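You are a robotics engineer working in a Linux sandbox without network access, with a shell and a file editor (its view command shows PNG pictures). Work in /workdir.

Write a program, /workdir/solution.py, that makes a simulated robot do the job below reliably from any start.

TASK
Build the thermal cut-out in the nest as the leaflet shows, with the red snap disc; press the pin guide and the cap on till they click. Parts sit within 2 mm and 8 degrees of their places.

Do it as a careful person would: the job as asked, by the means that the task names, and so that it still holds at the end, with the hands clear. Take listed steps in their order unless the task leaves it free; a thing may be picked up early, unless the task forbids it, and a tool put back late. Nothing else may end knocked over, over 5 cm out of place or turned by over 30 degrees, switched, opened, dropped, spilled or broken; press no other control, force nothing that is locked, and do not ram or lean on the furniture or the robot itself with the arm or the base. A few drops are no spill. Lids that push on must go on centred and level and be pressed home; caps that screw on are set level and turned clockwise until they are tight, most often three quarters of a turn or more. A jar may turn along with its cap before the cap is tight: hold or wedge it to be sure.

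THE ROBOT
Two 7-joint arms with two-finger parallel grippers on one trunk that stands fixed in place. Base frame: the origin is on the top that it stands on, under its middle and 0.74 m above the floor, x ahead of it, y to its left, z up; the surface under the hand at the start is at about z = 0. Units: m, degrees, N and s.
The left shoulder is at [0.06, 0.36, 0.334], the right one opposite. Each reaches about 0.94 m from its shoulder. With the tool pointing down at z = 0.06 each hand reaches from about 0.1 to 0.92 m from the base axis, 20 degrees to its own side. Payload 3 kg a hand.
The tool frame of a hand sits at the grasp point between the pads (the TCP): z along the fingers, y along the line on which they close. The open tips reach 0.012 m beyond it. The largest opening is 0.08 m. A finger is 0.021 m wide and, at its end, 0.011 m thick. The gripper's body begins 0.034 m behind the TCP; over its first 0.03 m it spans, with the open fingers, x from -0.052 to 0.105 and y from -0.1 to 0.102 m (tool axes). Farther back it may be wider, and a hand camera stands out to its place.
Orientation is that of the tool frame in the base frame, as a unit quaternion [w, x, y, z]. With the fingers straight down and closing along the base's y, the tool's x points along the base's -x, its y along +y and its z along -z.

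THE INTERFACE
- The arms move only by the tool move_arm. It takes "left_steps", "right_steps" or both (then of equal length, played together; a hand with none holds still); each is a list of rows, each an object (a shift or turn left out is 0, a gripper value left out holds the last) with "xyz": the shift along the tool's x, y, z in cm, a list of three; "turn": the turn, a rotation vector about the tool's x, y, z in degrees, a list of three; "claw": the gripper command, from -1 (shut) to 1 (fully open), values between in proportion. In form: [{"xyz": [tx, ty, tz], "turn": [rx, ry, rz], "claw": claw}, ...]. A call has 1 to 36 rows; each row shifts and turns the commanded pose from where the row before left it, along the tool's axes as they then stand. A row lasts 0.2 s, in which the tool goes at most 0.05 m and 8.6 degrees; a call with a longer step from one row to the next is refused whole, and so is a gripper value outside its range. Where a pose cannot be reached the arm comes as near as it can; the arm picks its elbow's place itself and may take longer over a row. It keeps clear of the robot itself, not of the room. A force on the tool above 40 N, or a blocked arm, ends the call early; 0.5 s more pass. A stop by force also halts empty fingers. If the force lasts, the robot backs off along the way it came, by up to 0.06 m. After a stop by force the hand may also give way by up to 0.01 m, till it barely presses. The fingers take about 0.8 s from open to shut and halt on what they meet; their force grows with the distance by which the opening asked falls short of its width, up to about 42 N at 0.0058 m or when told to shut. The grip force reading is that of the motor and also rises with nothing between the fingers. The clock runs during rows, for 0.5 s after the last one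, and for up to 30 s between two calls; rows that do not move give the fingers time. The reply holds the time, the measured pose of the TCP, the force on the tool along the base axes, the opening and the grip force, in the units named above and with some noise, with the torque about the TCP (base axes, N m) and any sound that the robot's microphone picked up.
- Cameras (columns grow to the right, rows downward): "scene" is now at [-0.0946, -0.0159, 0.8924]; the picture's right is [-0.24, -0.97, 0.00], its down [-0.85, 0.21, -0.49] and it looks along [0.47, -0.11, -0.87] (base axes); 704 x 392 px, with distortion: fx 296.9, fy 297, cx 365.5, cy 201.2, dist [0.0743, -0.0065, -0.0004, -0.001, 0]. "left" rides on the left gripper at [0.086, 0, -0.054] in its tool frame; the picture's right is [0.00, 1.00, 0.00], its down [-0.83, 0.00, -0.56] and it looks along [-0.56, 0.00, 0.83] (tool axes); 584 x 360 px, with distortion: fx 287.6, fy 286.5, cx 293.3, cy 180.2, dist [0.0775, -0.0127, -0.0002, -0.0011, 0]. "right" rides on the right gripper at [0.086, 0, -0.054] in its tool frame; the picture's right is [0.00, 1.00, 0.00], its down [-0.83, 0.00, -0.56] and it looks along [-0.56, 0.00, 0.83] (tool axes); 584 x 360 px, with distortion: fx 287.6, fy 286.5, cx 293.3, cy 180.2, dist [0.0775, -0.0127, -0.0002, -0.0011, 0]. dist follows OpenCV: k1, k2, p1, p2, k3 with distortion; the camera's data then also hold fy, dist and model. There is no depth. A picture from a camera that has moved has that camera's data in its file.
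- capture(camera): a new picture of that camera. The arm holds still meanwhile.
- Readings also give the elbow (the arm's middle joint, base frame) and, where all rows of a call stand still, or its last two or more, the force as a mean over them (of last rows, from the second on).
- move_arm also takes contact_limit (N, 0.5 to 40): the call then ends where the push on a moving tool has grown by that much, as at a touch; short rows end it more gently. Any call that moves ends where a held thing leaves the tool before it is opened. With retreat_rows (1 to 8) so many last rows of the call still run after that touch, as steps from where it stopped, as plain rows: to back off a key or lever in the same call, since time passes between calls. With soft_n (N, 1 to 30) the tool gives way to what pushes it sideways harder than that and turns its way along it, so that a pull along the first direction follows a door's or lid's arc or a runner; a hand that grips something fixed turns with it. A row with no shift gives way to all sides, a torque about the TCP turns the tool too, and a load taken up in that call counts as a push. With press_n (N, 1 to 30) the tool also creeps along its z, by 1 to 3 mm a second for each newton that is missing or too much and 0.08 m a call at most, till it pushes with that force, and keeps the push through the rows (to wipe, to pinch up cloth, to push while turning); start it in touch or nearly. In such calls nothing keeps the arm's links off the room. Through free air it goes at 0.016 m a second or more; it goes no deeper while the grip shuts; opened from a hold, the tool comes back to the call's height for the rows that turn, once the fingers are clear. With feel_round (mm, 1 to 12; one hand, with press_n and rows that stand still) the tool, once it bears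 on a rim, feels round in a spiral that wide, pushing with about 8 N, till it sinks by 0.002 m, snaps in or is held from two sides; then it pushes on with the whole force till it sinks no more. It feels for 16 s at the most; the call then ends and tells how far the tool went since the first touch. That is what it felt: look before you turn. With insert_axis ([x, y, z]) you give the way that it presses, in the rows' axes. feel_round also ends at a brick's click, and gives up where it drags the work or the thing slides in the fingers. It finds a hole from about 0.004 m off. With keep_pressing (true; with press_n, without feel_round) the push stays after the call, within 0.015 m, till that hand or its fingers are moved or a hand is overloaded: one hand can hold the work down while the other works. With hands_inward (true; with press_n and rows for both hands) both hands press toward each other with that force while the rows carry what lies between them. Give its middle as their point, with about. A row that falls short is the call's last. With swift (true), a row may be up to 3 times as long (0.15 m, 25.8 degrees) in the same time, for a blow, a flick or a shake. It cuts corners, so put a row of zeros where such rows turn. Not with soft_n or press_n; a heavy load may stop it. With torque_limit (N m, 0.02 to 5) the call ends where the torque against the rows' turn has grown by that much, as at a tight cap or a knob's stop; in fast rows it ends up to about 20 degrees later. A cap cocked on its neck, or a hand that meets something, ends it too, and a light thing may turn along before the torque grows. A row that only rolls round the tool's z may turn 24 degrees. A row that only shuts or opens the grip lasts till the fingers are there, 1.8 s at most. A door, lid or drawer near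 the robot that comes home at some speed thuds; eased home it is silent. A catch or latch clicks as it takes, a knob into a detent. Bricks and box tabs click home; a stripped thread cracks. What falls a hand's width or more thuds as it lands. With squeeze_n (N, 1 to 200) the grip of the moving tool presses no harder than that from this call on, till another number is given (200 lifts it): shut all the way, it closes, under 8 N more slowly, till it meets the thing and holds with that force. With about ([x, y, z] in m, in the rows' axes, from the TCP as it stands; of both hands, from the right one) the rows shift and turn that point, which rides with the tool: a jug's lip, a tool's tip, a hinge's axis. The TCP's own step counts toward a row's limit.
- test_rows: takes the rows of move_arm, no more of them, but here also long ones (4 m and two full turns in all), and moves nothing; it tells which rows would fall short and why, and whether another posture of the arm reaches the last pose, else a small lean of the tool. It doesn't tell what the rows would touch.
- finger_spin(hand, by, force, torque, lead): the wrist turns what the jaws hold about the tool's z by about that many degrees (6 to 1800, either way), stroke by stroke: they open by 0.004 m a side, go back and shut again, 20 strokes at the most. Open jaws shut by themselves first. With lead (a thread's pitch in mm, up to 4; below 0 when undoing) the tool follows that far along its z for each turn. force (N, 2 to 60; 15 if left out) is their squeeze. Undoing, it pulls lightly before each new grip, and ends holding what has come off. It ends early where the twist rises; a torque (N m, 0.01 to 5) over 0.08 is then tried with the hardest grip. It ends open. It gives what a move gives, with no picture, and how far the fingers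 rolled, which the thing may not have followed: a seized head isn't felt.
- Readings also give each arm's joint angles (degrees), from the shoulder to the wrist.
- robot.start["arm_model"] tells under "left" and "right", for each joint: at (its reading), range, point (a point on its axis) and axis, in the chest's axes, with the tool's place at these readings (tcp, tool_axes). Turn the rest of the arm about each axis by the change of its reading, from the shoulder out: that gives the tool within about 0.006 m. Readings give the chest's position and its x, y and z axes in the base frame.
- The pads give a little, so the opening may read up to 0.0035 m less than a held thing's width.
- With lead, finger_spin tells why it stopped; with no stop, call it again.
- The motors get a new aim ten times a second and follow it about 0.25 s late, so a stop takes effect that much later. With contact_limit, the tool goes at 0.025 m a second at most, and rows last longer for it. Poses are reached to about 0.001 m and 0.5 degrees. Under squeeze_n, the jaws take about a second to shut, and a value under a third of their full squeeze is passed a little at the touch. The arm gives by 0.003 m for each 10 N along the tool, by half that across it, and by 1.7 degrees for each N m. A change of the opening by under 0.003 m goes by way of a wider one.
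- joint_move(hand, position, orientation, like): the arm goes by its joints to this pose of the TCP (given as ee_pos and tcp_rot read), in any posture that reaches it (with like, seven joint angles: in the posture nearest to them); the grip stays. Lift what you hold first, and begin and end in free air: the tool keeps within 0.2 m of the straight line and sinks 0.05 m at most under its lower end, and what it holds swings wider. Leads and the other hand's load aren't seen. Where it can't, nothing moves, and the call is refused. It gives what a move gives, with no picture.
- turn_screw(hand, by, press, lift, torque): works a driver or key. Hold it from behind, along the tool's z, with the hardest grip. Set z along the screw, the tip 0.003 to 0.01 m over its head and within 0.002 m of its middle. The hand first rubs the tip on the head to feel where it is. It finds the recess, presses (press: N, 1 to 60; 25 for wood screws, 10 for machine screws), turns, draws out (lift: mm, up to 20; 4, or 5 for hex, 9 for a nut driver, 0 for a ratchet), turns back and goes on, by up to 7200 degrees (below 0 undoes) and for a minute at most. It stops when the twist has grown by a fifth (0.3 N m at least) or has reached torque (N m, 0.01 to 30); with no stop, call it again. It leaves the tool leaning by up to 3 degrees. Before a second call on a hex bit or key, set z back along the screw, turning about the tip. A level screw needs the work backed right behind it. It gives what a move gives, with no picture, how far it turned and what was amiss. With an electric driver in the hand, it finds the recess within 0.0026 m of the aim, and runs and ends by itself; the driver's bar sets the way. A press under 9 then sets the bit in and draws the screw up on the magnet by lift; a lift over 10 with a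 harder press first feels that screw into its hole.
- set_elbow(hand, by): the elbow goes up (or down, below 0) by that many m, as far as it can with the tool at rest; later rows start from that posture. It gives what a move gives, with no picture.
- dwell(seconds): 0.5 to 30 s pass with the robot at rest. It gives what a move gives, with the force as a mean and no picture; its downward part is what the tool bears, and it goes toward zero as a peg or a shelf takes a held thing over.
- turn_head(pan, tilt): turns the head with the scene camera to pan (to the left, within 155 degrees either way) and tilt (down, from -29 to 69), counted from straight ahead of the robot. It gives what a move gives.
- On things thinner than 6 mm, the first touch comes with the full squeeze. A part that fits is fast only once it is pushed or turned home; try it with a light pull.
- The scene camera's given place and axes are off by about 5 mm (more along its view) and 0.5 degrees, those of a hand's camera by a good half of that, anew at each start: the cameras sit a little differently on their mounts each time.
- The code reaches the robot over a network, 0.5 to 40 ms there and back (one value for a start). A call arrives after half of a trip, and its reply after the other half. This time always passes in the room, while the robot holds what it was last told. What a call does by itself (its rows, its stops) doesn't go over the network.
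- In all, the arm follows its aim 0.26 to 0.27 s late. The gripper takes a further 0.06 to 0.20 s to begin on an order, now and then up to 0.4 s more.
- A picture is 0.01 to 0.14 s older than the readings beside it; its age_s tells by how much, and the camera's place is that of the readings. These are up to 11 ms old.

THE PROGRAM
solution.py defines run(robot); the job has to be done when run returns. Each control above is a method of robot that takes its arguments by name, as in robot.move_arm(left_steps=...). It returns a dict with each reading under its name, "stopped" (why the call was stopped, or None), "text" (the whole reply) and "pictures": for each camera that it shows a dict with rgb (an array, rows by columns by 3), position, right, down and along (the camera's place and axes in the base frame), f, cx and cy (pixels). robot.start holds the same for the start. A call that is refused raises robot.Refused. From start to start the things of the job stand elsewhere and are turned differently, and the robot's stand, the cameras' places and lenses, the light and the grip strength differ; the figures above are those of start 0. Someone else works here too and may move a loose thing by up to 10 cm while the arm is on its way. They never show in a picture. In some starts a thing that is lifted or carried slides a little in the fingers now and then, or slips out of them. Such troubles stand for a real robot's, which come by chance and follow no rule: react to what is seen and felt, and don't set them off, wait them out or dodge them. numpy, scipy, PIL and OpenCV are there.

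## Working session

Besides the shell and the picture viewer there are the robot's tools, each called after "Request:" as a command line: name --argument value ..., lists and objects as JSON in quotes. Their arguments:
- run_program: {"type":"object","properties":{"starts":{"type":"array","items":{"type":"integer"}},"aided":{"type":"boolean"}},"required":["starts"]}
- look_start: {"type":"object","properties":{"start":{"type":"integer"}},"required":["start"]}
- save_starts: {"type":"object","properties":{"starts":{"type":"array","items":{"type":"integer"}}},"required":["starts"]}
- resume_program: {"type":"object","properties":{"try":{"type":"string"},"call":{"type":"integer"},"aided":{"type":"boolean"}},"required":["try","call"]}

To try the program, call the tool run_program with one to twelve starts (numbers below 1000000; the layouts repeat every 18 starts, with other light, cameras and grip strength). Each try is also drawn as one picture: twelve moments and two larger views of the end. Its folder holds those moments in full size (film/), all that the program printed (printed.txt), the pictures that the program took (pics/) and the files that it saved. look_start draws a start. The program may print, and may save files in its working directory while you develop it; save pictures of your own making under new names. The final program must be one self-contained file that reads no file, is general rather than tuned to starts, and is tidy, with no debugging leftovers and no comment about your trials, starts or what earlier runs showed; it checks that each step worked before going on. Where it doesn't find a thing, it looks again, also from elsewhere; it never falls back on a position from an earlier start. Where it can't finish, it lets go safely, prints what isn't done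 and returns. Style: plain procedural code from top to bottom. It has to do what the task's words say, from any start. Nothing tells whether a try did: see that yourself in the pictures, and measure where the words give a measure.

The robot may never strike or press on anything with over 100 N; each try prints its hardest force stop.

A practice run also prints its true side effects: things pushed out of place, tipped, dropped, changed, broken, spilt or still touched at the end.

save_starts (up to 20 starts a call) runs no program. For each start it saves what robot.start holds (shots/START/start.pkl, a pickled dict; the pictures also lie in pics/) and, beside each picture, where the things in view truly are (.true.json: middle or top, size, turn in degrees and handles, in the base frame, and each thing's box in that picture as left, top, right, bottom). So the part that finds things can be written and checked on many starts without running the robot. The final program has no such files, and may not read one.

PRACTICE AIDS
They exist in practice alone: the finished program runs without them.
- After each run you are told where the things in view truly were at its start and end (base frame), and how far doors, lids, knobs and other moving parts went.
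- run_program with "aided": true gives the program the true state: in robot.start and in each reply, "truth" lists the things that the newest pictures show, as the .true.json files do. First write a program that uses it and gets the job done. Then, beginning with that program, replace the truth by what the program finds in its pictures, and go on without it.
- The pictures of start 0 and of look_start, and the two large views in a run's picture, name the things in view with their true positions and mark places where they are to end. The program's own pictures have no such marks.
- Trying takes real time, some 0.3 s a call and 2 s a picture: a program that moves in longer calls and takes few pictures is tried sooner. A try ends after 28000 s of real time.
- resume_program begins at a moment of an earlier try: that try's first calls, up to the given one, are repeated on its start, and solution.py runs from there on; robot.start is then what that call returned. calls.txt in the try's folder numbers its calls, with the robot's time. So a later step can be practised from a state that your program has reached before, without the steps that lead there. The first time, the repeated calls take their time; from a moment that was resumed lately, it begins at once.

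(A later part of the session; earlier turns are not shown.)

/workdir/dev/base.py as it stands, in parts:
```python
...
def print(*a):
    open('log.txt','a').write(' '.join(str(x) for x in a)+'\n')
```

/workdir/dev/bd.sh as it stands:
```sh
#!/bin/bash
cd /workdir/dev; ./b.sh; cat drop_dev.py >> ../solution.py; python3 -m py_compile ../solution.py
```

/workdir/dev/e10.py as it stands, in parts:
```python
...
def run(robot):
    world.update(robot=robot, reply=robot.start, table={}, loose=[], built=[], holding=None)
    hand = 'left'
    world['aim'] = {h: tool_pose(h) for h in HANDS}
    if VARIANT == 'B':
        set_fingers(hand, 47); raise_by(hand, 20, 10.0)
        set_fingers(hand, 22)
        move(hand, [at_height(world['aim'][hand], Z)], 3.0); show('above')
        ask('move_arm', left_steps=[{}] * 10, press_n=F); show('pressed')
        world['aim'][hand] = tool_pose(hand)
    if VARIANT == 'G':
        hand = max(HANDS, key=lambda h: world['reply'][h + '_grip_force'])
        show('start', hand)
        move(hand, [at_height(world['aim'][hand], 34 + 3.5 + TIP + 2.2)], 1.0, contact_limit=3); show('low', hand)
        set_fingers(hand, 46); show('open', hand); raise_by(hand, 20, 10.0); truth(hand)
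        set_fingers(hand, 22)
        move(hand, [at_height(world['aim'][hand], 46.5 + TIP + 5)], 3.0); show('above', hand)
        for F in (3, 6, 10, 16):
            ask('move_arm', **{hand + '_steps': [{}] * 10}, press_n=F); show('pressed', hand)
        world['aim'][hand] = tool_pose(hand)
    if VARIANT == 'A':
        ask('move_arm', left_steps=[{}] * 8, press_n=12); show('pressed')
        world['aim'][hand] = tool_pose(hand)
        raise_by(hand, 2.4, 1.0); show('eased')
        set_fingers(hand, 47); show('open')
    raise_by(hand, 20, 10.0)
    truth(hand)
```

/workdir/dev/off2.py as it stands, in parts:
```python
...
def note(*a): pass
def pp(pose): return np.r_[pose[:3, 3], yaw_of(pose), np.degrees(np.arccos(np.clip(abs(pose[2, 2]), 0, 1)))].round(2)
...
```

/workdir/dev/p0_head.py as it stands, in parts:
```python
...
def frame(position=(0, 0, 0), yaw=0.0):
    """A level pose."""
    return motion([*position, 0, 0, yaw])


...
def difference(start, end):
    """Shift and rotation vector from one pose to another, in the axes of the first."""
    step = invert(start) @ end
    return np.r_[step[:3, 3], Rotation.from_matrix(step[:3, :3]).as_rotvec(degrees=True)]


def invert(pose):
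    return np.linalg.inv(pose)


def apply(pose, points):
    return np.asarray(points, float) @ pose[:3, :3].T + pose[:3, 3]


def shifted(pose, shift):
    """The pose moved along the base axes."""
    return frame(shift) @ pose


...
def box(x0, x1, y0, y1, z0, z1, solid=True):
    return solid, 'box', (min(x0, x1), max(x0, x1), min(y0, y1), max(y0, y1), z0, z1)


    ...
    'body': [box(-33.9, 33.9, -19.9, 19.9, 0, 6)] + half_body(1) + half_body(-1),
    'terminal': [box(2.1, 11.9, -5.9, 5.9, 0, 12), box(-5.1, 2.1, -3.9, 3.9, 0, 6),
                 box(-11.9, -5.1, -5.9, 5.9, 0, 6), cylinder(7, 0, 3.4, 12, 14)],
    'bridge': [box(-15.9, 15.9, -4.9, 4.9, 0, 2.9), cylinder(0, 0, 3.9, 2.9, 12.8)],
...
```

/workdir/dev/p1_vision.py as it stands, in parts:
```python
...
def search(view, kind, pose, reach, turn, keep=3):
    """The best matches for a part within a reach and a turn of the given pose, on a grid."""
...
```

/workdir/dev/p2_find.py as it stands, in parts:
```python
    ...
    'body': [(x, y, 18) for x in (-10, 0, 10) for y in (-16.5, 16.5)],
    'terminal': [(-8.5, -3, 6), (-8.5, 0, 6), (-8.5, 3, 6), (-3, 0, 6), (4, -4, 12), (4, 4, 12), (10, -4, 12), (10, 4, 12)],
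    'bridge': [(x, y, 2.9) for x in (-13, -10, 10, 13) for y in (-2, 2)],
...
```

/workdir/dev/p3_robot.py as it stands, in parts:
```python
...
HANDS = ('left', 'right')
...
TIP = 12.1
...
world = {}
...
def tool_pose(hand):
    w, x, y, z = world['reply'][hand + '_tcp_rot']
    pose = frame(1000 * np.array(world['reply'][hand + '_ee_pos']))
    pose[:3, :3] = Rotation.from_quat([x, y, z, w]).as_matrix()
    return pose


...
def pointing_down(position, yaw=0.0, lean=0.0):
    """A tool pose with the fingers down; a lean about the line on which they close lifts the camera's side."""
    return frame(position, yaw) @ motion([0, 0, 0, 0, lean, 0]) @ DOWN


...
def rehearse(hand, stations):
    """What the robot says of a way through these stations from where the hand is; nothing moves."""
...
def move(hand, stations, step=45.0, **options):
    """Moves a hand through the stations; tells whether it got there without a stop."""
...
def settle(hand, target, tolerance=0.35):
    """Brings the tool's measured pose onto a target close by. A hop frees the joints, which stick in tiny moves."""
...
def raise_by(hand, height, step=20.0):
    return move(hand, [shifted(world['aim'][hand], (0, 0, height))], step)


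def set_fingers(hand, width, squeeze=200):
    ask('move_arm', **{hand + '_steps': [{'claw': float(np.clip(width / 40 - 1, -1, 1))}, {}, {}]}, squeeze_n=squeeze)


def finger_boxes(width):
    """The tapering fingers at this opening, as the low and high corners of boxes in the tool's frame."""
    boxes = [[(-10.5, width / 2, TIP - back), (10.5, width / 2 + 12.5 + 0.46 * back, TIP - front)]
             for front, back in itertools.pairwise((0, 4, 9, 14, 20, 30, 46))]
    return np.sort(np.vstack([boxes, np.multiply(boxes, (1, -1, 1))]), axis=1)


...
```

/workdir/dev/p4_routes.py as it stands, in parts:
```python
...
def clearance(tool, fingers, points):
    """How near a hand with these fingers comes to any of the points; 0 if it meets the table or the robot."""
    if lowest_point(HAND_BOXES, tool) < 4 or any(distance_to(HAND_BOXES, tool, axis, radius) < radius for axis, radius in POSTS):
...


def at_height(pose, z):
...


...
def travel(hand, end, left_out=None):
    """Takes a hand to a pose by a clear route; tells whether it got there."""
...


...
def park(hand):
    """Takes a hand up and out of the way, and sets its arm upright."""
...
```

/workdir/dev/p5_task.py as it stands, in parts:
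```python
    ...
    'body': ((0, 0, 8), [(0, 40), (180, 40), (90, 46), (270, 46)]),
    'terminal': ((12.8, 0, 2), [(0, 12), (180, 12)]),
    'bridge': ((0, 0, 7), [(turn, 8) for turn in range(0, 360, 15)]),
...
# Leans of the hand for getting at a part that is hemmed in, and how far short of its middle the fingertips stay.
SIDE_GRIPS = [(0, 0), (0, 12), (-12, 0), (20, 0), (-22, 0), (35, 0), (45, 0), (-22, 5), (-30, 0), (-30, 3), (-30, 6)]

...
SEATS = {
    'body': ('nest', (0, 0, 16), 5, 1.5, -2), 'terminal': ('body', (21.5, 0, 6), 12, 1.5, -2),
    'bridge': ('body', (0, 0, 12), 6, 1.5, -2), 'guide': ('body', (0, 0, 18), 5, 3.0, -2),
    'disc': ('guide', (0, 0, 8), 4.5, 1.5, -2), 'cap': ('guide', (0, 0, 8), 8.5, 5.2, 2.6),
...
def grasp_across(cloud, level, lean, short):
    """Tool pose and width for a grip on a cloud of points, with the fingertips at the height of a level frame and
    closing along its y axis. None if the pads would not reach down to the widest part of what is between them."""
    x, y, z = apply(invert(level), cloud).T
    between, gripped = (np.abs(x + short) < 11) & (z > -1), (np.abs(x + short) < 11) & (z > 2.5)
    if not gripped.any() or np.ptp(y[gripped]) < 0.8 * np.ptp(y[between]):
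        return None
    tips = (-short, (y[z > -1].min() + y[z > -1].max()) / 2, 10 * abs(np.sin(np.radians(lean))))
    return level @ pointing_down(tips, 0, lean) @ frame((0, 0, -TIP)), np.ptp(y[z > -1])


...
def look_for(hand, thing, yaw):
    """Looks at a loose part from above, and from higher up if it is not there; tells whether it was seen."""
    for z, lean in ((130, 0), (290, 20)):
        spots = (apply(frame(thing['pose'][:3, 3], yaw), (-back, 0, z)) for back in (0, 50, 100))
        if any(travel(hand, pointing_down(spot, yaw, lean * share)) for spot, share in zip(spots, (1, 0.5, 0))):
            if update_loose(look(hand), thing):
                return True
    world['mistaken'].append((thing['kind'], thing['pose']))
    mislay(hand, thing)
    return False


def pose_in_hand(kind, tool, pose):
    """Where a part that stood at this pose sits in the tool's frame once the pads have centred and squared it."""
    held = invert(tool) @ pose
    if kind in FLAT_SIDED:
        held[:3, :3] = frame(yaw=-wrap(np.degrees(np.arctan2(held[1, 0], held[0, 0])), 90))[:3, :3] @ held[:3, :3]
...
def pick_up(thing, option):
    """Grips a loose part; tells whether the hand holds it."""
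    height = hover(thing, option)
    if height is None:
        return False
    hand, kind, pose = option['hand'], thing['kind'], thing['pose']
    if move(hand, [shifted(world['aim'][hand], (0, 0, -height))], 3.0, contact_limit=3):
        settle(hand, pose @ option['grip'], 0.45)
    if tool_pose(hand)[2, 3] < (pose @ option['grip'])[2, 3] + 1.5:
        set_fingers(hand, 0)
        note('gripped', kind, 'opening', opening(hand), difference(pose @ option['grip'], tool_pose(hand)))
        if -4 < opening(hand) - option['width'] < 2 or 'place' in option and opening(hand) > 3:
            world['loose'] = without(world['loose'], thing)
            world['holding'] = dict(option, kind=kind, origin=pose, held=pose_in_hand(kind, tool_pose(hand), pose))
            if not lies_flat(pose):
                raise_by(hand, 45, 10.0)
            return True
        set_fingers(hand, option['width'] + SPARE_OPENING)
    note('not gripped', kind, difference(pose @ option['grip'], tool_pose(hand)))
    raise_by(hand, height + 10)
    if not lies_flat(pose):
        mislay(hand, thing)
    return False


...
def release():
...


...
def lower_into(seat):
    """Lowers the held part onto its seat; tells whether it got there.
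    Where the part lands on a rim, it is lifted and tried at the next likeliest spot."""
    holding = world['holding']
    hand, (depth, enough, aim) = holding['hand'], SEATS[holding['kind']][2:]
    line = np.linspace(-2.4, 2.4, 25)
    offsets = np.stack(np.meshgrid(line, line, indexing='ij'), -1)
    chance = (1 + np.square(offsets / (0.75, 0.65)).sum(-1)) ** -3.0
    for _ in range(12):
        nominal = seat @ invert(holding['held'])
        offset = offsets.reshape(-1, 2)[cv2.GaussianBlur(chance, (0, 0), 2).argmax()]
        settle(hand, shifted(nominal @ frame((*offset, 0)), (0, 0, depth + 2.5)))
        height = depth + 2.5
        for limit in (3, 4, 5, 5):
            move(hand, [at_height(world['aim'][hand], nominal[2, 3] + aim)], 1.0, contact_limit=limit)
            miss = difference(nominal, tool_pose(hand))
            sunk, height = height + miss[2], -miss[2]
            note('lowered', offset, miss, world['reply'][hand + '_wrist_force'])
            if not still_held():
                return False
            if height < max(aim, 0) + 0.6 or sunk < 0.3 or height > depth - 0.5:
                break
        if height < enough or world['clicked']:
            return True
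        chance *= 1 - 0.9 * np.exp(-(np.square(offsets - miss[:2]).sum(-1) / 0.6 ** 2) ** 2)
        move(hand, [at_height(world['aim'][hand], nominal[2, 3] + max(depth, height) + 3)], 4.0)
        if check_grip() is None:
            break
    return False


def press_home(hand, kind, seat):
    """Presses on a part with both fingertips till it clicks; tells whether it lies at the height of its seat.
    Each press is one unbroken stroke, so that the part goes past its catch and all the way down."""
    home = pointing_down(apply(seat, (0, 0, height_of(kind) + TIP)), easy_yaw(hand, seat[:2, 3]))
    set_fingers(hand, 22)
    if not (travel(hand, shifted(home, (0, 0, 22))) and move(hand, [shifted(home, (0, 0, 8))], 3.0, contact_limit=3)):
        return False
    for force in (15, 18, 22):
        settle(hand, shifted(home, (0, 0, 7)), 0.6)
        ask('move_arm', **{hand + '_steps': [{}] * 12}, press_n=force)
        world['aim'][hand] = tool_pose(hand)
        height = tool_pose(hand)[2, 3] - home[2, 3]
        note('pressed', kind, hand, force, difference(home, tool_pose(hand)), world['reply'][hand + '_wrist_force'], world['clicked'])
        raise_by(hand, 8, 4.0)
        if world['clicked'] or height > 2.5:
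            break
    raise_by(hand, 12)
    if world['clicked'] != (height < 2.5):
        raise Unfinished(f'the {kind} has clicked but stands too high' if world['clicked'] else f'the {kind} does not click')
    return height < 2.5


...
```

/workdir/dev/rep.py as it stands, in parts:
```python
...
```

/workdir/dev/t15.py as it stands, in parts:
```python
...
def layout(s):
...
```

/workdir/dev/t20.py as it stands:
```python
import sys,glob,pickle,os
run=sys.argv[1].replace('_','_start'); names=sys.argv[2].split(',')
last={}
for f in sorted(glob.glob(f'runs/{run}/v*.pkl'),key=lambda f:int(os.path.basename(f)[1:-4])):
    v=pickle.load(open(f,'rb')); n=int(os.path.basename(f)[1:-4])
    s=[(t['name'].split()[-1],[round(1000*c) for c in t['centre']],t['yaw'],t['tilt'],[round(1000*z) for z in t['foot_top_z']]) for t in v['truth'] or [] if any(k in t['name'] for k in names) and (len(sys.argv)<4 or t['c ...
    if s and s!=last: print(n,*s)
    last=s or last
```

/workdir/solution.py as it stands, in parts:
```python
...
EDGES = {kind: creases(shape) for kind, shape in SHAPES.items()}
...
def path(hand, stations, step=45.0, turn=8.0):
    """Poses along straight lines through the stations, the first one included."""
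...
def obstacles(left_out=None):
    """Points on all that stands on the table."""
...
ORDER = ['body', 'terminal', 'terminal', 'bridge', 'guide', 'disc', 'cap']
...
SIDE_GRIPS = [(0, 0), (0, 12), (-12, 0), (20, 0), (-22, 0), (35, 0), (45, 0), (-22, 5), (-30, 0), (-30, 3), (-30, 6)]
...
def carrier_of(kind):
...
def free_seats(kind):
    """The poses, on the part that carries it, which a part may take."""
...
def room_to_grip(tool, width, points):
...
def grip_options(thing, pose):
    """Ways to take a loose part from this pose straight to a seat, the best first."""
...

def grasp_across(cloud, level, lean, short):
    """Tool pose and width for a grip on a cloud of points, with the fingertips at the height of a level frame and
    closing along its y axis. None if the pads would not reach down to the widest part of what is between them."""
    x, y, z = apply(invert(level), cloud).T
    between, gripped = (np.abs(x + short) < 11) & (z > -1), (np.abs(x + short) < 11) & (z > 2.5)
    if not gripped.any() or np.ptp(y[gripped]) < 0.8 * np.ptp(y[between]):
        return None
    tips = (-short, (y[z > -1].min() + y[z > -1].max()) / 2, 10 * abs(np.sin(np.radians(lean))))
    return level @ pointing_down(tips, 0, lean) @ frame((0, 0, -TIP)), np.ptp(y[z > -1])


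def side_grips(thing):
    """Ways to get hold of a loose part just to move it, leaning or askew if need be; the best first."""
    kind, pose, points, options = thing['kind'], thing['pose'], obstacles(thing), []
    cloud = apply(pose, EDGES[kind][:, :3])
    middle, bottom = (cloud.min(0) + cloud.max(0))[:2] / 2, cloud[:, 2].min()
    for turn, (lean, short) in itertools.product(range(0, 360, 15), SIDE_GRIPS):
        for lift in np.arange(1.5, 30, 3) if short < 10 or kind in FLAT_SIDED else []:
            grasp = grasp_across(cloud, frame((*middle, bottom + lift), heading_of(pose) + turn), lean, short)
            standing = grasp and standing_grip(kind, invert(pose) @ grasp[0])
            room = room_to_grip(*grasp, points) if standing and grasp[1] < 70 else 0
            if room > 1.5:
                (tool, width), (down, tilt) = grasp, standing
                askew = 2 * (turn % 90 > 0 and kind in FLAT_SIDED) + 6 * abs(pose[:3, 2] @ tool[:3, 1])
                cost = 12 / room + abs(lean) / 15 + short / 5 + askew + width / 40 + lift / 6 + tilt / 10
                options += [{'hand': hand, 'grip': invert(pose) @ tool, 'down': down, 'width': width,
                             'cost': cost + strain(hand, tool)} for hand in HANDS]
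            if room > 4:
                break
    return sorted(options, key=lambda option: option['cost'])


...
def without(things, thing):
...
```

```bash
cd /workdir; sed -n '/^\[384 /,/^\[660 /p' runs/031_start116/log.txt | grep -v "settled\|  test" | cut -c1-160; python3 dev/t20.py 031_116 terminal | head -12 | cut -c1-200
```

```text
[384 266s 508w] plan aside terminal left [  72.48 -232.47   22.98  -94.92   30.  ] to [ 160.   -169.99    0.   -129.92    0.  ] cost 9.07
[391 277s 514w]    seen terminal [  69.37 -243.49    0.    -81.39    0.  ] moved 0.87 score 0.65 0.65
[396 281s 524w] hover terminal [  69.39 -244.97    0.    -81.27    0.  ] [ 1.47 -0.21  0.    0.    0.    0.12] 0.64
[401 287s 528w] gripped terminal opening 0.00 [ 0.02  0.3   0.2   0.   -0.06  0.03]
[402 289s 529w] not gripped terminal [ 0.01  0.21  0.2   0.   -0.06  0.03]
[451 290s 576w] plan aside terminal left [  72.51 -233.19   22.98  -96.27   30.  ] to [ 160.   -169.99    0.   -131.27    0.  ] cost 10.06
[458 299s 582w]    seen terminal [  69.41 -243.19    0.    -81.81    0.  ] moved 1.78 score 0.64 0.64
[463 304s 586w] hover terminal [  69.52 -245.22    0.    -81.35    0.  ] [ 2.03 -0.19  0.    0.    0.    0.46] 0.62
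[469 310s 591w] gripped terminal opening 0.10 [-0.05  0.28  0.35 -0.11 -0.05  0.31]
[470 312s 591w] not gripped terminal [ 0.08  0.27  0.39 -0.11 -0.05  0.31]
[519 313s 644w] plan aside terminal left [  72.65 -233.45   22.98  -96.35   30.  ] to [ 160.   -169.99    0.   -131.35    0.  ] cost 11.06
[526 322s 649w]    seen terminal [  69.4  -243.36    0.    -82.33    0.  ] moved 1.86 score 0.63 0.63
[531 327s 655w] hover terminal [  69.45 -245.19    0.    -81.21    0.  ] [ 1.82 -0.2   0.    0.    0.    1.12] 0.62
[538 334s 660w] gripped terminal opening 0.10 [ 0.42  0.34  0.43  0.03  0.05 -0.26]
[539 336s 661w] not gripped terminal [ 0.42  0.34  0.43  0.03  0.05 -0.26]
[549 337s 668w] plan aside terminal left [  67.6  -233.28   16.98  -81.21   30.  ] to [ 160.   -169.99    0.    178.79    0.  ] cost 5.74
[556 345s 673w]    seen terminal [  69.41 -243.1     0.    -81.79    0.  ] moved 2.09 score 0.77 0.77
[561 349s 676w] hover terminal [  69.48 -243.42    0.    -81.38    0.  ] [0.33 0.02 0.   0.   0.   0.4 ] 0.60
[566 356s 680w] gripped terminal opening 11.10 [ 0.2   0.41  0.67  0.18 -0.08  0.17]
[569 363s 687w] set down terminal [ 0.89  0.84 -0.19  0.28 -0.02  0.03]
[575 373s 694w] plan terminal left [ 147.2  -169.72   14.1   178.79    0.  ] cost 0.94
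[580 381s 702w]    seen terminal [ 160.43 -170.79    0.    179.03    0.  ] moved 0.91 score 0.74 0.74
[580 381s 702w]    seen guide [ 96.14 -98.58   0.    28.     0.  ] moved 2.01 score 0.79 0.79
[585 386s 708w] hover terminal [ 159.87 -171.      0.    178.81    0.  ] [ 0.55  0.22  0.    0.    0.   -0.22] 0.75
[591 393s 714w] not gripped terminal [ -0.07   0.36 -12.8   -0.12  -0.11   0.07]
[596 400s 720w] plan terminal left [ 147.07 -170.74   14.1   178.81    0.  ] cost 1.94
[601 408s 727w]    seen terminal [ 160.41 -170.85    0.    179.08    0.  ] moved 0.56 score 0.78 0.78
[601 408s 727w]    seen guide [ 96.06 -98.6    0.    28.     0.  ] moved 0.08 score 0.79 0.79
[606 413s 731w] hover terminal [ 159.86 -171.14    0.    178.73    0.  ] [ 0.55  0.3   0.    0.    0.   -0.35] 0.75
[616 426s 740w] not gripped terminal [-0.17 -0.65 -2.7  -0.23 -0.23 -0.01]
[619 428s 742w] unfold left [ 147.   -170.5    33.4   178.74    0.26] [ 0. -0.]
[621 434s 746w] joint move left [3.9, 75.2, 88.9, 123.4, -78.0, 81.0, -55.1]
[622 439s 749w]    now [-11.0, -46.6, -0.4, 155.1, -0.2, 71.4, -11.2]
[624 439s 752w] plan aside terminal left [ 159.86 -171.14   13.6   178.73    0.  ] to [ 160.   -149.99    0.   -131.27    0.  ] cost 1.32
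[629 449s 757w]    seen terminal [ 160.37 -170.9     0.    178.71    0.  ] moved 0.57 score 0.78 0.78
[629 449s 757w]    seen guide [ 96.   -98.86   0.    28.06   0.  ] moved 0.26 score 0.73 0.73
[634 453s 760w] hover terminal [ 159.89 -170.98    0.    179.26    0.  ] [0.48 0.1  0.   0.   0.   0.56] 0.79
[643 463s 768w] gripped terminal opening 11.20 [ 0.11  0.41  0.3  -0.12 -0.34 -0.05]
[646 470s 774w] set down terminal [-0.01  1.07  0.3   0.26 -0.01  0.21]
[650 472s 776w] plan terminal left [ 151.56 -159.61   14.1  -131.27    0.  ] cost 0.67
[655 476s 780w]    seen terminal [ 161.41 -150.14    0.   -131.3     0.  ] moved 1.42 score 0.71 0.71
[655 476s 780w]    seen guide [ 95.92 -98.6    0.    28.03   0.  ] moved 0.27 score 0.66 0.66
[660 481s 784w] hover terminal [ 161.3  -150.7     0.   -131.52    0.  ] [ 0.5   0.28  0.    0.    0.   -0.22] 0.75
9 ('block', [69, -244, 7], -82.0, 0, [0, 15]) ('block', [318, -263, 7], 98.0, 0, [0, 15])
330 ('block', [69, -244, 7], -82.0, 0, [0, 15]) ('block', [200, 32, 47], 90.0, 0, [39, 54])
337 ('block', [69, -244, 7], -82.0, 0, [0, 15]) ('block', [199, 32, 29], 90.0, 0, [22, 37])
580 ('block', [160, -171, 7], 179.0, 0, [0, 15]) ('block', [199, 32, 29], 90.0, 0, [22, 37])
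655 ('block', [161, -150, 7], -132.0, 0, [0, 15]) ('block', [199, 32, 29], 90.0, 0, [22, 37])
669 ('block', [201, -10, 47], -90.0, 0, [39, 54]) ('block', [199, 32, 29], 90.0, 0, [22, 37])
678 ('block', [200, -11, 29], -90.0, 0, [22, 37]) ('block', [199, 32, 29], 90.0, 0, [22, 37])
716 ('block', [200, -11, 29], -90.0, 0, [22, 37]) ('block', [199, 33, 29], 90.0, 0, [22, 37])
761 ('block', [200, -11, 29], -89.0, 0, [22, 37]) ('block', [199, 33, 29], 90.0, 0, [22, 37])
898 ('block', [200, -11, 29], -90.0, 0, [22, 37]) ('block', [200, 33, 29], 90.0, 0, [22, 37])
```

```bash
cd /workdir; python3 dev/rep.py 031_start116 584 592 left J | cut -c1-250;  python3 dev/rep.py 031_start116 608 619 left J | cut -c1-250; python3 dev/t8.py 0 031_116:397 031_116:465 031_116:560 031_116:585 031_116:610 031_116:818 2>&1 | tail -1; ls runs/031_start116/v*.pkl | xargs -n1 basename | tr '\n' ' '
```

```text
584 dwell {'seconds': 0.5} | [0.1463, -0.171, 0.0366] [1.2, -0.7, -0.8] 0.0201 J[-60.1, -37.4, 144.5, 125.1, 44.4, 30.6, -130.5]
585 capture {'camera': 'left'}
586 move_arm {'left_steps': 1} | [0.146, -0.1705, 0.0356] [0.7, -0.3, -0.2] 0.0201 J[-79.8, -31.4, 163.0, 127.3, 22.6, 23.9, -116.1]
587 move_arm {'left_steps': 2} | [0.1468, -0.1707, 0.0346] [-0.1, 0.8, 0.7] 0.0201 J[-77.5, -32.1, 160.9, 127.0, 25.4, 24.4, -118.5]
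588 move_arm {'left_steps': 2} | [0.1467, -0.1698, 0.0323] [0.6, -0.5, 1.0] 0.0201 J[-74.5, -33.0, 158.3, 126.9, 28.1, 24.6, -120.1]
589 move_arm {'left_steps': 2} | [0.1478, -0.1712, 0.0324] [-0.2, -0.4, -0.6] 0.0201 J[-73.5, -33.4, 157.2, 126.5, 29.3, 25.0, -121.0]
590 move_arm {'left_steps': 2} | [0.1468, -0.1707, 0.0323] [-0.2, -0.6, 0.3] 0.0201 J[-71.6, -33.9, 155.5, 126.3, 32.5, 25.8, -123.3]
591 move_arm {'left_steps': 7, 'contact_limit': 3} | [0.147, -0.1711, 0.0269] [0.3, 0.7, 0.2] 0.0201 J[-69.8, -35.3, 154.0, 125.7, 35.4, 26.1, -125.4] left hand out of reach, approached as far as the arm can: row 5 (row 5: the arm would meet the robo
592 move_arm {'left_steps': 2} | [0.1477, -0.1711, 0.0566] [0.1, -0.2, -1.4] 0.0201 J[-61.1, -33.5, 144.8, 126.5, 38.9, 30.8, -127.5]
608 move_arm {'left_steps': 2} | [0.1482, -0.171, 0.0323] [-0.3, 0.4, 0.6] 0.0201 J[4.4, 98.7, 81.5, 121.2, -101.9, 87.5, -54.7]
609 move_arm {'left_steps': 2} | [0.1468, -0.171, 0.0333] [0.6, 0.0, -0.9] 0.0201 J[5.1, 95.1, 80.2, 121.2, -99.6, 84.4, -54.1]
610 move_arm {'left_steps': 7, 'contact_limit': 3} | [0.1471, -0.1701, 0.0138] [0.1, 0.4, 0.0] 0.0201 J[8.6, 83.3, 72.6, 120.2, -93.0, 71.7, -53.0]
611 move_arm {'left_steps': 2} | [0.1465, -0.1706, 0.0134] [0.5, 0.5, 1.4] 0.0201 J[8.7, 83.3, 72.5, 120.1, -93.0, 71.6, -53.0]
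612 move_arm {'left_steps': 2} | [0.1474, -0.1706, 0.0128] [0.8, -0.2, 0.3] 0.0201 J[8.7, 83.2, 72.4, 120.1, -93.0, 71.5, -53.1]
613 move_arm {'left_steps': 2} | [0.1469, -0.1704, 0.0169] [0.4, -0.4, -0.4] 0.0201 J[8.4, 83.0, 72.8, 120.5, -92.6, 71.3, -53.2]
614 move_arm {'left_steps': 2} | [0.1468, -0.1704, 0.0173] [0.0, -0.4, 0.7] 0.0201 J[8.3, 83.0, 72.8, 120.5, -92.6, 71.3, -53.1]
615 move_arm {'left_steps': 2} | [0.1471, -0.1704, 0.0148] [-0.1, -1.1, -0.3] 0.0201 J[8.5, 83.1, 72.5, 120.3, -92.8, 71.1, -53.1]
616 move_arm {'left_steps': 2} | [0.1469, -0.1702, 0.0168] [-0.1, -0.4, 0.1] 0.0201 J[8.4, 82.9, 72.7, 120.5, -92.6, 71.2, -53.1] left hand out of reach, approached as far as the arm can: row 2 (row 2: the arm would meet the robot's body; short by 0.
617 move_arm {'left_steps': 2} | [0.1471, -0.1705, 0.0334] [0.2, 0.4, -0.7] 0.0201 J[8.0, 81.6, 74.3, 121.0, -90.5, 72.3, -53.4] left hand out of reach, approached as far as the arm can: row 2 (row 2: the arm would meet the robot's body; short by 0.0
618 test_rows {'left_steps': 3}
619 move_arm {'left_steps': 24} | [0.147, -0.1705, 0.0334] [-0.6, 0.3, 0.0] 0.0201 J[8.0, 81.6, 74.3, 121.0, -90.5, 72.3, -53.4] left hand out of reach, approached as far as the arm can: row 1 (row 1: the arm would meet the robot's body; short by 0.0
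IndexError: list index out of range
v009.pkl v013.pkl v020.pkl v024.pkl v031.pkl v035.pkl v039.pkl v043.pkl v050.pkl v054.pkl v058.pkl v062.pkl v069.pkl v073.pkl v080.pkl v084.pkl v109.pkl v257.pkl v262.pkl v279.pkl v284.pkl v295.pkl v304.pkl v313.pkl v318.pkl v330.pkl v337.pkl v391.pkl v396.pkl v458.pkl v463.pkl v526.pkl v531.pkl v556.pkl v561.pkl v580.pkl v585.pkl v601.pkl v606.pkl v629.pkl v634.pkl v655.pkl v660.pkl v669.pkl v678.pkl v685.pkl v690.pkl v705.pkl v716.pkl v723.pkl v728.pkl v741.pkl v761.pkl v770.pkl v775.pkl v786.pkl v792.pkl v804.pkl v813.pkl v818.pkl v830.pkl v844.pkl v849.pkl v858.pkl v863.pkl v875.pkl v898.pkl 
```

```bash
cd /workdir; ls shots | tr '\n' ' '; ls shots/8 pics | head -20; for f in t15 t16 t17 t18; do echo "== $f"; head -c 700 dev/$f.py; done
```

```text
0 1 10 11 12 13 14 15 16 17 2 3 4 5 6 7 8 9 pics:

shots/8:
pics
start.pkl
== t15
import sys; sys.path.insert(0,'dev')
from off2 import *
N={'ceramic body': 'body', 'terminal block': 'terminal', 'contact bridge': 'bridge', 'red snap disc': 'disc', 'blue snap disc': 'spare disc', 'pin guide': 'guide', 'sensing cap': 'cap'}
def layout(s):
    seen={}; leaf=[]
    for f in glob.glob(f'/workdir/runs/00[67]_start{s+18}/sv_*.pkl'):
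        for t in pickle.load(open(f,'rb')).get('truth',[]):
            if t['name'] in N: seen[(N[t['name']],tuple(t['centre'][:2]))]=t['yaw']
            if t['name']=='leaflet': leaf.append(t)
    loose=[{'kind':k[0],'pose':frame((k[1][0]*1000,k[1][1]*1000,0),y)} for k,y in seen.items()]
    blue=[t for t in loose if t['kind']=='spare disc'][0]['p== t16
import sys; sys.path.insert(0,'dev')
from off2 import *
# calibration views of 018_start14: upright parts round the nest
vs=[load('018_start14',n) for n in (30,34,38,42)]
mount=motion([86.66,2.28,-59.98,-26.89,-27.02,86.98])
for v in vs: v['camera']=v['tool']@mount
nest={'kind':'nest','pose':frame((250.07,60.12,0),-89.9)}
for kind,spot in (('terminal',(230,10)),('guide',(180,60)),('bridge',(300,0)),('disc',(250,60)),('cap',(250,60)),('body',(250,60))):
    t=time.time(); p,s=find_fallen(vs,kind,np.array(spot),[nest]); print(kind,pp(p),round(s,2),[round(edge_score(v,kind,p),2) for v in vs],round(time.time()-t,1))
== t17
import sys; sys.path.insert(0,'dev')
from off2 import *
ims=[]
for run,n in (('024_start15',760),('024_start17',701)):
    kind,spot,things,call,pose,score=pickle.load(open(f'runs/{run}/f{n}.pkl','rb'))
    ns=[k for k in numbers(run) if k<=n][-4:]
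    vs=[load(run,k) for k in ns]
    for v in vs: v['blockers']=[(SHAPES[t['kind']],t['pose']) for t in things]
    flipped=pose@motion([0,0,8,180,0,0])
    print(run,[round(edge_score(v,kind,pose),2) for v in vs],[round(edge_score(v,kind,flipped),2) for v in vs])
    ims+=[overlay(v,[],centre=pose[:3,3],half=(40,35)) for v in vs]
save('m1.png',ims,4)
== t18
import sys; sys.path.insert(0,'dev')
from off2 import *
nest={'kind':'nest','pose':frame((250,110,0),90)}
for name,pose in (('flipped',frame((300,-100,0))@motion([0,0,8,180,0,0])),('rim',frame((300,-100,15))@motion([0,0,0,90,0,0]))):
    thing={'kind':'disc','pose':pose}
    world.update(loose=[thing],built=[nest],leaflet=None,clutter=np.zeros((0,2)),failed=[])
    t=time.time(); o=side_grips(thing); print(name,len(o),time.time()-t)
    for q in o[:60:12]:
        part=q['down']@invert(q['grip'])
        print('  ',q['hand'],pp(pose@q['grip']),'w',round(q['width'],1),'cost',round(q['cost'],1),'down',pp(q['down']),'part tilt',np.degrees(np.arccos(part[2,2])).round(), 'middle',apply(part,(0,0,
```

```bash
cd /workdir; tail -n +9 dev/t15.py; python3 - <<'E'
p='dev/p0_head.py'; s=open(p).read()
s=s.replace("box(-5.1, 2.1, -3.9, 3.9, 0, 6),","box(-5, 2.1, -4, 4, 0, 8),").replace("box(-11.9, -5.1, -5.9, 5.9, 0, 6)","box(-11.8, -5, -5.9, 5.9, 0, 6)")
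open(p,'w').write(s)
p='dev/p2_find.py'; s=open(p).read()
s=s.replace("(-8.5, 3, 6), (-3, 0, 6),","(-8.5, 3, 6), (-3, 0, 8),")
open(p,'w').write(s)
p='dev/p5_task.py'; s=open(p).read()
def rep(a,b):
    global s
    assert s.count(a)==1,a
    s=s.replace(a,b)
rep("'terminal': ((12.8, 0, 2)","'terminal': ((13.5, 0, 2)")
rep("'terminal': ('body', (21.5, 0, 6), 12, 1.5, -2)","'terminal': ('body', (21.5, 0, 6), 12, 3.0, -2)")
rep("'bridge': ('body', (0, 0, 12), 6, 1.5, -2)","'bridge': ('body', (0, 0, 12), 6, 0.8, -2)")
rep("""    for _ in range(12):
        nominal""","""    for attempt in range(7):
        nominal""")
rep("if height < enough or world['clicked']:","if height < enough + 0.12 * attempt or world['clicked']:")
rep("""        return False
    release()
    return secure""","""        return False
    if kind == 'terminal':
        # Drawn outward, the terminals leave the bridge room between their necks.
        move(hand, [shifted(world['aim'][hand], 1.2 * seat[:3, 0])], 0.6, contact_limit=2)
        note('drawn', difference(seat @ invert(holding['held']), tool_pose(hand)), world['reply'][hand + '_wrist_force'])
    release()
    return secure""")
rep("""    if move(hand, [shifted(world['aim'][hand], (0, 0, -height))], 3.0, contact_limit=3):
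        settle(hand, pose @ option['grip'], 0.45)
""","""    if move(hand, [shifted(world['aim'][hand], (0, 0, 3 - height))], 3.0, contact_limit=3):
        world['aim'][hand] = tool_pose(hand)
        if move(hand, [pose @ option['grip']], 1.5, contact_limit=3):
            settle(hand, pose @ option['grip'], 0.45)
""")
rep("""    if not (travel(hand, shifted(home, (0, 0, 22))) and move(hand, [shifted(home, (0, 0, 8))], 3.0, contact_limit=3)):
        return False
""","""    if not travel(hand, shifted(home, (0, 0, 24))):
        return False
    settle(hand, shifted(home, (0, 0, 22)), 1.0)
    if not move(hand, [shifted(home, (0, 0, 8))], 3.0, contact_limit=3):
        return False
""")
rep("""        raise_by(hand, 8, 4.0)
        if world['clicked'] or height > 2.5:
            break
    raise_by(hand, 12)
""","""        raise_by(hand, 20, 10.0)
        world['aim'][hand] = tool_pose(hand)
        if world['clicked'] or height > 2.5:
            break
""")
rep("""    x, y, z = apply(invert(level), cloud).T
    between, gripped = (np.abs(x + short) < 11) & (z > -1), (np.abs(x + short) < 11) & (z > 2.5)
    if not gripped.any() or np.ptp(y[gripped]) < 0.8 * np.ptp(y[between]):
        return None
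    tips = (-short, (y[z > -1].min() + y[z > -1].max()) / 2, 10 * abs(np.sin(np.radians(lean))))
    return level @ pointing_down(tips, 0, lean) @ frame((0, 0, -TIP)), np.ptp(y[z > -1])
""","""    tips = level @ pointing_down((-short, 0, 10 * abs(np.sin(np.radians(lean)))), 0, lean)
    x, y, beyond = apply(invert(tips), cloud).T
    between, gripped = (np.abs(x) < 11) & (beyond < 1), (np.abs(x) < 9) & (beyond < -2.5)
    if not gripped.any() or np.ptp(y[gripped]) < 0.8 * np.ptp(y[between]):
        return None
    across = y[apply(invert(level), cloud)[:, 2] > -1]
    return tips @ frame((0, (across.min() + across.max()) / 2, -TIP)), np.ptp(across)
""")
open(p,'w').write(s)
E
```

```text
            if t['name']=='leaflet': leaf.append(t)
    loose=[{'kind':k[0],'pose':frame((k[1][0]*1000,k[1][1]*1000,0),y)} for k,y in seen.items()]
    blue=[t for t in loose if t['kind']=='spare disc'][0]['pose']
    l=min(leaf,key=lambda t:t['centre'][1])
    return loose,frame((blue[0,3]-120,blue[1,3]+40,0),90),frame(np.r_[l['centre'][:2],0]*1000,l['yaw']+90)@frame((-96.5,0,0))
if __name__=='__main__':
  for s in map(int,sys.argv[1:]):
    loose,nest,leaf=layout(s)
    world.update(loose=loose,built=[{'kind':'nest','pose':nest}],leaflet=leaf,clutter=np.zeros((0,2)),failed=[])
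    out=[]; t0=time.time()
    for kind in ORDER:
        ts=[t for t in world['loose'] if t['kind']==kind]; t=ts[0]
        o=grip_options(t,t['pose'])
        if o and o[0]['cost']<4: out.append('%s %s %.1f'%(kind[:4],o[0]['hand'][0],o[0]['cost']))
        else:
            sg=side_grips(t); fp=free_places(t)
            out.append('[%s direct %s side %s places %d]'%(kind,[(x['hand'][0],round(float(x['cost']),1)) for x in o[:2]],[(x['hand'][0],round(float(x['cost']),1),*pp(t['pose']@x['grip'])[3:].round().tolist()) for x in sg[:3]],len(fp)))
        world['loose']=without(world['loose'],t); world['built'].append({'kind':kind,'pose':carrier_of(kind)['pose']@free_seats(kind)[0]})
    print(s,' | '.join(out),'%.0fs'%(time.time()-t0))
```

```bash
cd /workdir; cat > dev/t23.py <<'E'
import sys; sys.path.insert(0,'dev')
import off2
from t15 import *
src=open('solution.py').read(); old=src[src.index('def grasp_across'):src.index('def side_grips')]
new=off2.grasp_across; exec(old,off2.__dict__); oldf=off2.grasp_across
for s in map(int,sys.argv[1:]):
    loose,nest,leaf=layout(s)
    world.update(loose=loose,built=[{'kind':'nest','pose':nest}],leaflet=leaf,clutter=np.zeros((0,2)),failed=[])
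    for kind in ORDER:
        t=[t for t in world['loose'] if t['kind']==kind][0]
        o=grip_options(t,t['pose'])
        if not o or o[0]['cost']>4 or t['pose'][0,3]<110:
            r=[]
            for f in (oldf,new):
                off2.grasp_across=f; sg=side_grips(t); r.append((len(sg),[round(float(x['cost']),1) for x in sg[:3]]))
            print(s,kind,pp(t['pose'])[[0,1,3]],[round(float(x['cost']),1) for x in o[:1]],*r,flush=True)
        world['loose']=without(world['loose'],t); world['built'].append({'kind':kind,'pose':carrier_of(kind)['pose']@free_seats(kind)[0]})
E
(python3 dev/t23.py 0 1 2 3 4 5 6 7 8 > o1.txt 2>&1 & python3 dev/t23.py 9 10 11 12 13 14 15 16 17 > o2.txt 2>&1; wait); cat o1.txt o2.txt
```

```text
0 terminal [ 367. -186.  148.] [] (180, [3.1, 3.3, 3.7]) (122, [3.1, 3.3, 3.7])
0 guide [ 431. -342.   84.] [5.0] (372, [2.3, 3.3, 3.5]) (368, [2.3, 3.3, 3.5])
1 bridge [  35. -132.  171.] [0.9] (196, [1.4, 1.4, 1.5]) (156, [1.4, 1.4, 1.5])
4 terminal [430.  50. 126.] [] (110, [4.8, 4.9, 4.9]) (80, [4.9, 4.9, 5.2])
5 guide [104. -54.  17.] [0.7] (202, [1.9, 2.2, 2.7]) (202, [1.9, 2.2, 2.7])
6 terminal [ 345.   41. -150.] [] (190, [2.7, 2.8, 3.1]) (144, [2.7, 2.8, 3.1])
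7 terminal [ 465. -154. -118.] [] (152, [2.6, 2.9, 3.2]) (116, [2.6, 2.9, 3.2])
8 body [ 67. 121.  -4.] [0.8] (314, [1.9, 2.6, 2.7]) (310, [1.9, 2.6, 2.7])
8 terminal [  69. -244.  -82.] [] (8, [5.9, 8.5, 9.0]) (0, [])
8 terminal [ 318. -263.   98.] [5.7] (446, [3.3, 3.3, 3.5]) (342, [3.3, 3.3, 3.5])
8 guide [ 96. -99.  28.] [2.5] (286, [2.4, 2.7, 3.0]) (284, [2.4, 2.7, 3.0])
9 terminal [ 245.    8. -139.] [] (88, [5.5, 5.6, 5.6]) (68, [5.5, 5.6, 5.6])
9 guide [472.   9. 147.] [] (112, [4.5, 4.6, 4.7]) (108, [4.5, 4.6, 4.7])
10 terminal [327. -91.  77.] [4.7] (272, [2.0, 2.1, 2.2]) (212, [2.0, 2.1, 2.2])
12 terminal [ 363.  -66. -169.] [] (132, [3.0, 3.1, 3.1]) (84, [3.0, 3.1, 3.1])
12 cap [ 509. -203.   32.] [] (196, [3.6, 3.7, 3.8]) (196, [3.6, 3.7, 3.8])
13 terminal [ 378.  -85. -126.] [] (280, [3.4, 3.4, 3.8]) (188, [3.4, 3.4, 3.8])
14 terminal [190. -21. 121.] [] (300, [1.7, 2.6, 2.8]) (220, [1.7, 2.6, 2.8])
16 body [ 361.   33. -138.] [] (226, [4.4, 4.4, 4.5]) (222, [4.4, 4.4, 4.5])
16 terminal [ 89. 108.  57.] [1.2] (318, [1.4, 1.4, 1.6]) (234, [1.4, 1.4, 1.6])
16 bridge [196. 306. 142.] [] (90, [3.7, 3.7, 3.8]) (50, [3.7, 3.7, 3.8])
```

```bash
cd /workdir; cat > dev/t24.py <<'E'
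import sys; sys.path.insert(0,'dev')
import off2
from t15 import *
src=open('solution.py').read(); old=src[src.index('def grasp_across'):src.index('def side_grips')]
exec(old,off2.__dict__)
loose,nest,leaf=layout(8)
world.update(loose=[t for t in loose if t['kind']!='body'],built=[{'kind':'nest','pose':nest}],leaflet=leaf,clutter=np.zeros((0,2)),failed=[])
t=[t for t in loose if t['kind']=='terminal' and t['pose'][0,3]<100][0]
off2.SIDE_GRIPS[:]=[(l,s) for l in (-22,-26,-30,-33) for s in (0,1.5,3,4.5,6,7.5)]
for o in side_grips(t):
    if o['hand']!='left': continue
    tool=t['pose']@o['grip']; x,y,z=apply(invert(o['grip']),EDGES['terminal'][:,:3]).T; b=z-TIP
    print(pp(tool),round(o['cost'],1),'room',round(room_to_grip(tool,o['width'],obstacles(t)),1),'deep',[round(-b[np.abs(x)<w].min(),1) for w in (8,9,10)])
E
python3 dev/t24.py
```

```text
[  67.54 -233.6    16.98  -82.     30.  ] 5.4 room 7.3 deep [np.float64(3.2), np.float64(3.2), np.float64(3.2)]
[  67.33 -232.12   16.98  -82.     30.  ] 5.9 room 6.8 deep [np.float64(2.5), np.float64(2.5), np.float64(2.5)]
[  67.88 -236.04   23.09  -82.     33.  ] 5.9 room 7.9 deep [np.float64(-1.9), np.float64(-1.9), np.float64(-1.9)]
[  67.12 -230.63   16.98  -82.     30.  ] 6.3 room 6.5 deep [np.float64(1.7), np.float64(1.7), np.float64(1.7)]
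[  67.67 -234.55   23.09  -82.     33.  ] 6.3 room 7.5 deep [np.float64(-2.7), np.float64(-2.7), np.float64(-2.3)]
[  67.46 -233.07   23.09  -82.     33.  ] 6.7 room 7.1 deep [np.float64(-3.1), np.float64(-2.6), np.float64(-1.8)]
[  67.25 -231.58   23.09  -82.     33.  ] 7.1 room 6.7 deep [np.float64(-3.4), np.float64(-2.6), np.float64(-2.6)]
[  67.05 -230.1    23.09  -82.     33.  ] 7.5 room 6.3 deep [np.float64(-3.5), np.float64(-3.5), np.float64(-3.5)]
[  62.43 -233.16   23.09  -67.     33.  ] 7.9 room 30.0 deep [np.float64(-3.2), np.float64(-2.5), np.float64(-2.2)]
[  70.57 -231.34   16.76  -97.     26.  ] 7.9 room 7.1 deep [np.float64(2.3), np.float64(2.3), np.float64(2.3)]
[  71.71 -236.77   22.98  -97.     30.  ] 8.1 room 6.2 deep [np.float64(-1.1), np.float64(-1.1), np.float64(-1.1)]
[  61.85 -231.78   23.09  -67.     33.  ] 8.2 room 30.0 deep [np.float64(-3.2), np.float64(-3.0), np.float64(-3.0)]
[  71.89 -235.29   22.98  -97.     30.  ] 8.5 room 6.0 deep [np.float64(-1.9), np.float64(-1.9), np.float64(-1.8)]
[  72.08 -233.8    22.98  -97.     30.  ] 8.8 room 6.0 deep [np.float64(-2.6), np.float64(-2.4), np.float64(-1.8)]
[  75.86 -233.82   22.98 -112.     30.  ] 9.0 room 6.0 deep [np.float64(-3.1), np.float64(-2.4), np.float64(-2.4)]
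[  72.26 -232.31   22.98  -97.     30.  ] 9.1 room 6.0 deep [np.float64(-3.0), np.float64(-2.3), np.float64(-2.3)]
[  72.44 -230.82   22.98  -97.     30.  ] 9.3 room 6.0 deep [np.float64(-3.1), np.float64(-3.1), np.float64(-3.1)]
[  71.59 -237.73   23.09  -97.     33.  ] 11.0 room 2.4 deep [np.float64(-0.9), np.float64(-0.9), np.float64(-0.9)]
```

```bash
cd /workdir; python3 - <<'E'
p='dev/p5_task.py'; s=open(p).read()
def rep(a,b):
    global s
    assert s.count(a)==1,a
    s=s.replace(a,b)
rep("(beyond < -2.5)","(beyond < -2)")
rep("SIDE_GRIPS = [(0, 0), (0, 12), (-12, 0), (20, 0), (-22, 0), (35, 0), (45, 0), (-22, 5), (-30, 0), (-30, 3), (-30, 6)]",
"SIDE_GRIPS = [(0, 0), (0, 12), (20, 0), (35, 0), (45, 0), (-12, 0), (-22, 0), (-22, 5), (-26, 7),\n              (-30, 0), (-30, 3), (-30, 4.5), (-30, 6)]")
open(p,'w').write(s)
E
cat > dev/t24.py <<'E'
import sys; sys.path.insert(0,'dev')
import off2
from t15 import *
loose,nest,leaf=layout(8)
world.update(loose=[t for t in loose if t['kind']!='body'],built=[{'kind':'nest','pose':nest}],leaflet=leaf,clutter=np.zeros((0,2)),failed=[])
t=[t for t in loose if t['kind']=='terminal' and t['pose'][0,3]<100][0]
p0=t['pose']
for d in ((0,0,0),(0,-1.5,0),(0,1.5,2),(1,-2.5,-2)):
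  t['pose']=shifted(p0,(d[0],d[1],0))@frame(yaw=d[2])
  print(d,[(o['hand'][0],*pp(t['pose']@o['grip'])[[1,3,4]].round().tolist(),round(float(o['cost']),1)) for o in side_grips(t) if o['hand']=='left'])
E
python3 dev/t24.py; grep "  test" runs/031_start116/log.txt | sed -n '150,153p;200,203p;260,263p' | cut -c1-330
```

```text
(0, 0, 0) [('l', -234.0, -82.0, 30.0, 5.4)]
(0, -1.5, 0) []
(0, 1.5, 2) [('l', -232.0, -80.0, 30.0, 5.0)]
(1, -2.5, -2) []
[247 168s 354w]    test right [ 67.27 121.22 130.   176.15   0.  ] row 4 (row 4: the arm would meet the robot's body; short by 0.07 m and 0.0 degrees; another posture of the arm reaches the last pose)
[248 168s 354w]    test right [ 67.27 121.22 130.   176.15   0.  ] row 2, 3 (row 2: the arm would meet the robot's body; short by 0.048 m and 13.0 degrees; another posture of the arm reaches the last pose)
[249 168s 355w]    test right [ 67.27 121.22 130.   176.15   0.  ] row 4, 5 (row 4: the arm would meet the robot's body; short by 0.046 m and 0.0 degrees; another posture of the arm reaches the last pose)
[250 168s 356w]    test right [ 67.27 121.22 130.   176.15   0.  ] row 4, 5 (row 4: the arm would meet the robot's body; short by 0.045 m and 0.0 degrees; another posture of the arm reaches the last pose)
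[382 266s 507w]    test left [  77.04 -234.18   22.98 -109.92   30.  ] row 3 (row 3: the arm would meet the robot's body; short by 0.036 m and 0.0 degrees; no clear posture reaches the last pose from here; it does with the tool turned by [-4.0, -12.0, 7.0] degrees about the base axes)
[386 273s 509w]    test left [  69.64 -244.32  130.    -94.92    0.  ] row 2 (row 2: the arm would meet the other arm; short by 0.09 m and 2.0 degrees; no clear posture reaches the last pose from here)
[387 273s 510w]    test left [  73.93 -194.5   130.    -94.92    0.  ] row 2 (row 2: the arm would meet the other arm; short by 0.039 m and 1.0 degrees; no clear posture reaches the last pose from here; it does with the tool turned by [-11.0, -10.0, 0.0] degrees about the base axes)
[404 290s 532w]    test left [  67.56 -233.06   16.98  -81.27   30.  ] row 3 (row 3: the arm would meet the robot's body; short by 0.044 m and 0.0 degrees; no clear posture reaches the last pose from here; it does with the tool turned by [-2.0, 13.0, -8.0] degrees about the base axes)
[483 313s 602w]    test left [ 168.54 -166.48   22.98 -146.35   30.  ] row 3, 4, 5, 6, 7 (row 3: the arm would meet the robot's body; short by 0.024 m and 0.0 degrees; another posture of the arm reaches the last pose)
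[484 313s 603w]    test left [ 168.54 -166.48   22.98 -146.35   30.  ] row 3, 4, 5, 6, 7 (row 3: the arm would meet the robot's body; short by 0.024 m and 0.0 degrees; another posture of the arm reaches the last pose)
[485 313s 604w]    test left [ 248.54 -146.48   22.98 -146.35   30.  ] row 3, 4 (row 3: the arm would meet the robot's body; short by 0.024 m and 0.0 degrees; another posture of the arm reaches the last pose)
[486 313s 604w]    test left [ 248.54 -146.48   22.98 -146.35   30.  ] row 3, 4 (row 3: the arm would meet the robot's body; short by 0.024 m and 0.0 degrees; another posture of the arm reaches the last pose)
```

```bash
cd /workdir; cat > dev/e12.py <<'E'

def run(robot):
    world.update(robot=robot, reply=robot.start, table={}, loose=[], built=[], mistaken=[], mislaid={}, failed=[],
                 holding=None, popped=False, leaflet=None, clutter=np.zeros((0, 2)))
    world['aim'] = {hand: tool_pose(hand) for hand in HANDS}
    for hand in HANDS:
        move(hand, [at_height(world['aim'][hand], max(330, world['aim'][hand][2, 3]))])
    world['built'] = [{'kind': 'nest', 'pose': frame((200, 10, 0), 90)}]
    for hand in HANDS:
        park(hand)
    set_fingers('left', 20)
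    for stage in range(2):
        for lean in (-26, -30):
            for yaw in (-75, -82, -89, -96, -103, -110):
                out = []
                for short in (0, 2, 4, 6, 8, 10):
                    tool = frame((69.4, -244, 1.5), yaw) @ pointing_down((short, 0, 10 * abs(np.sin(np.radians(lean)))), 0, lean) @ frame((0, 0, -TIP))
                    tool = frame((69.4, -244, 1.5), yaw + 180) @ pointing_down((short, 0, 10 * abs(np.sin(np.radians(lean)))), 180, lean) @ frame((0, 0, -TIP))
                    up = at_height(world['aim']['left'], max(world['aim']['left'][2, 3], 60))
                    text = rehearse('left', [at_height(tool, up[2, 3]), tool])
                    m = re.search(r'short by (\S+) m', text)
                    out.append(('ok' if 'fall short' not in text else m[1] + ('P' if 'another posture' in text else '')) + ('' if clearance(tool, finger_boxes(20), np.zeros((1, 3))) else '*'))
                note('X', stage, lean, yaw, pp(tool), *out)
        note('X travel', travel('left', pointing_down((80, -150, 130), -95)), world['reply']['left_joint angles'])
import re
E
dev/build.sh p0_head.py p1_vision.py p2_find.py p2b_fallen.py p3_robot.py p4_routes.py p5_task.py e12.py
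```

```text
(no output)
```

Request:
run_program --starts '[8]' --aided true

```text
start 8: the program ran to its end; ended at 21 s after 161 calls; force stops 0; side effects: none; picture: runs/032_start8/film.png
truly, at the start (base frame, m): ceramic body middle [0.067, 0.121, 0.012], turned -4.0 degrees; terminal block middle [0.069, -0.244, 0.007], turned -82.0 degrees; terminal block middle [0.318, -0.263, 0.007], turned 98.0 degrees; contact bridge middle [0.269, -0.083, 0.007], turned -173.0 degrees; red snap disc middle [0.346, 0.045, 0.004], turned 153.0 degrees; pin guide middle [0.096, -0.099, 0.006], turned 28.0 degrees; sensing cap middle [0.176, 0.121, 0.006], turned 13.0 degrees; leaflet middle [0.502, 0.009, 0.133], turned -88.0 degrees; thumb nut middle [0.34, 0.41, 0.008], turned 90.0 degrees; thumb nut middle [0.28, 0.41, 0.008], turned 90.0 degrees; brass spacer middle [0.34, 0.48, 0.006], turned -90.0 degrees; blue snap disc middle [0.32, -0.03, 0.004], turned 90.0 degrees
truly, at the end (base frame, m): ceramic body middle [0.067, 0.121, 0.012], turned -4.0 degrees; terminal block middle [0.069, -0.244, 0.007], turned -82.0 degrees; terminal block middle [0.318, -0.263, 0.007], turned 98.0 degrees; contact bridge middle [0.269, -0.083, 0.007], turned -173.0 degrees; blue snap disc middle [0.32, -0.03, 0.004], turned 90.0 degrees; leaflet middle [0.502, 0.009, 0.133], turned -88.0 degrees
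```

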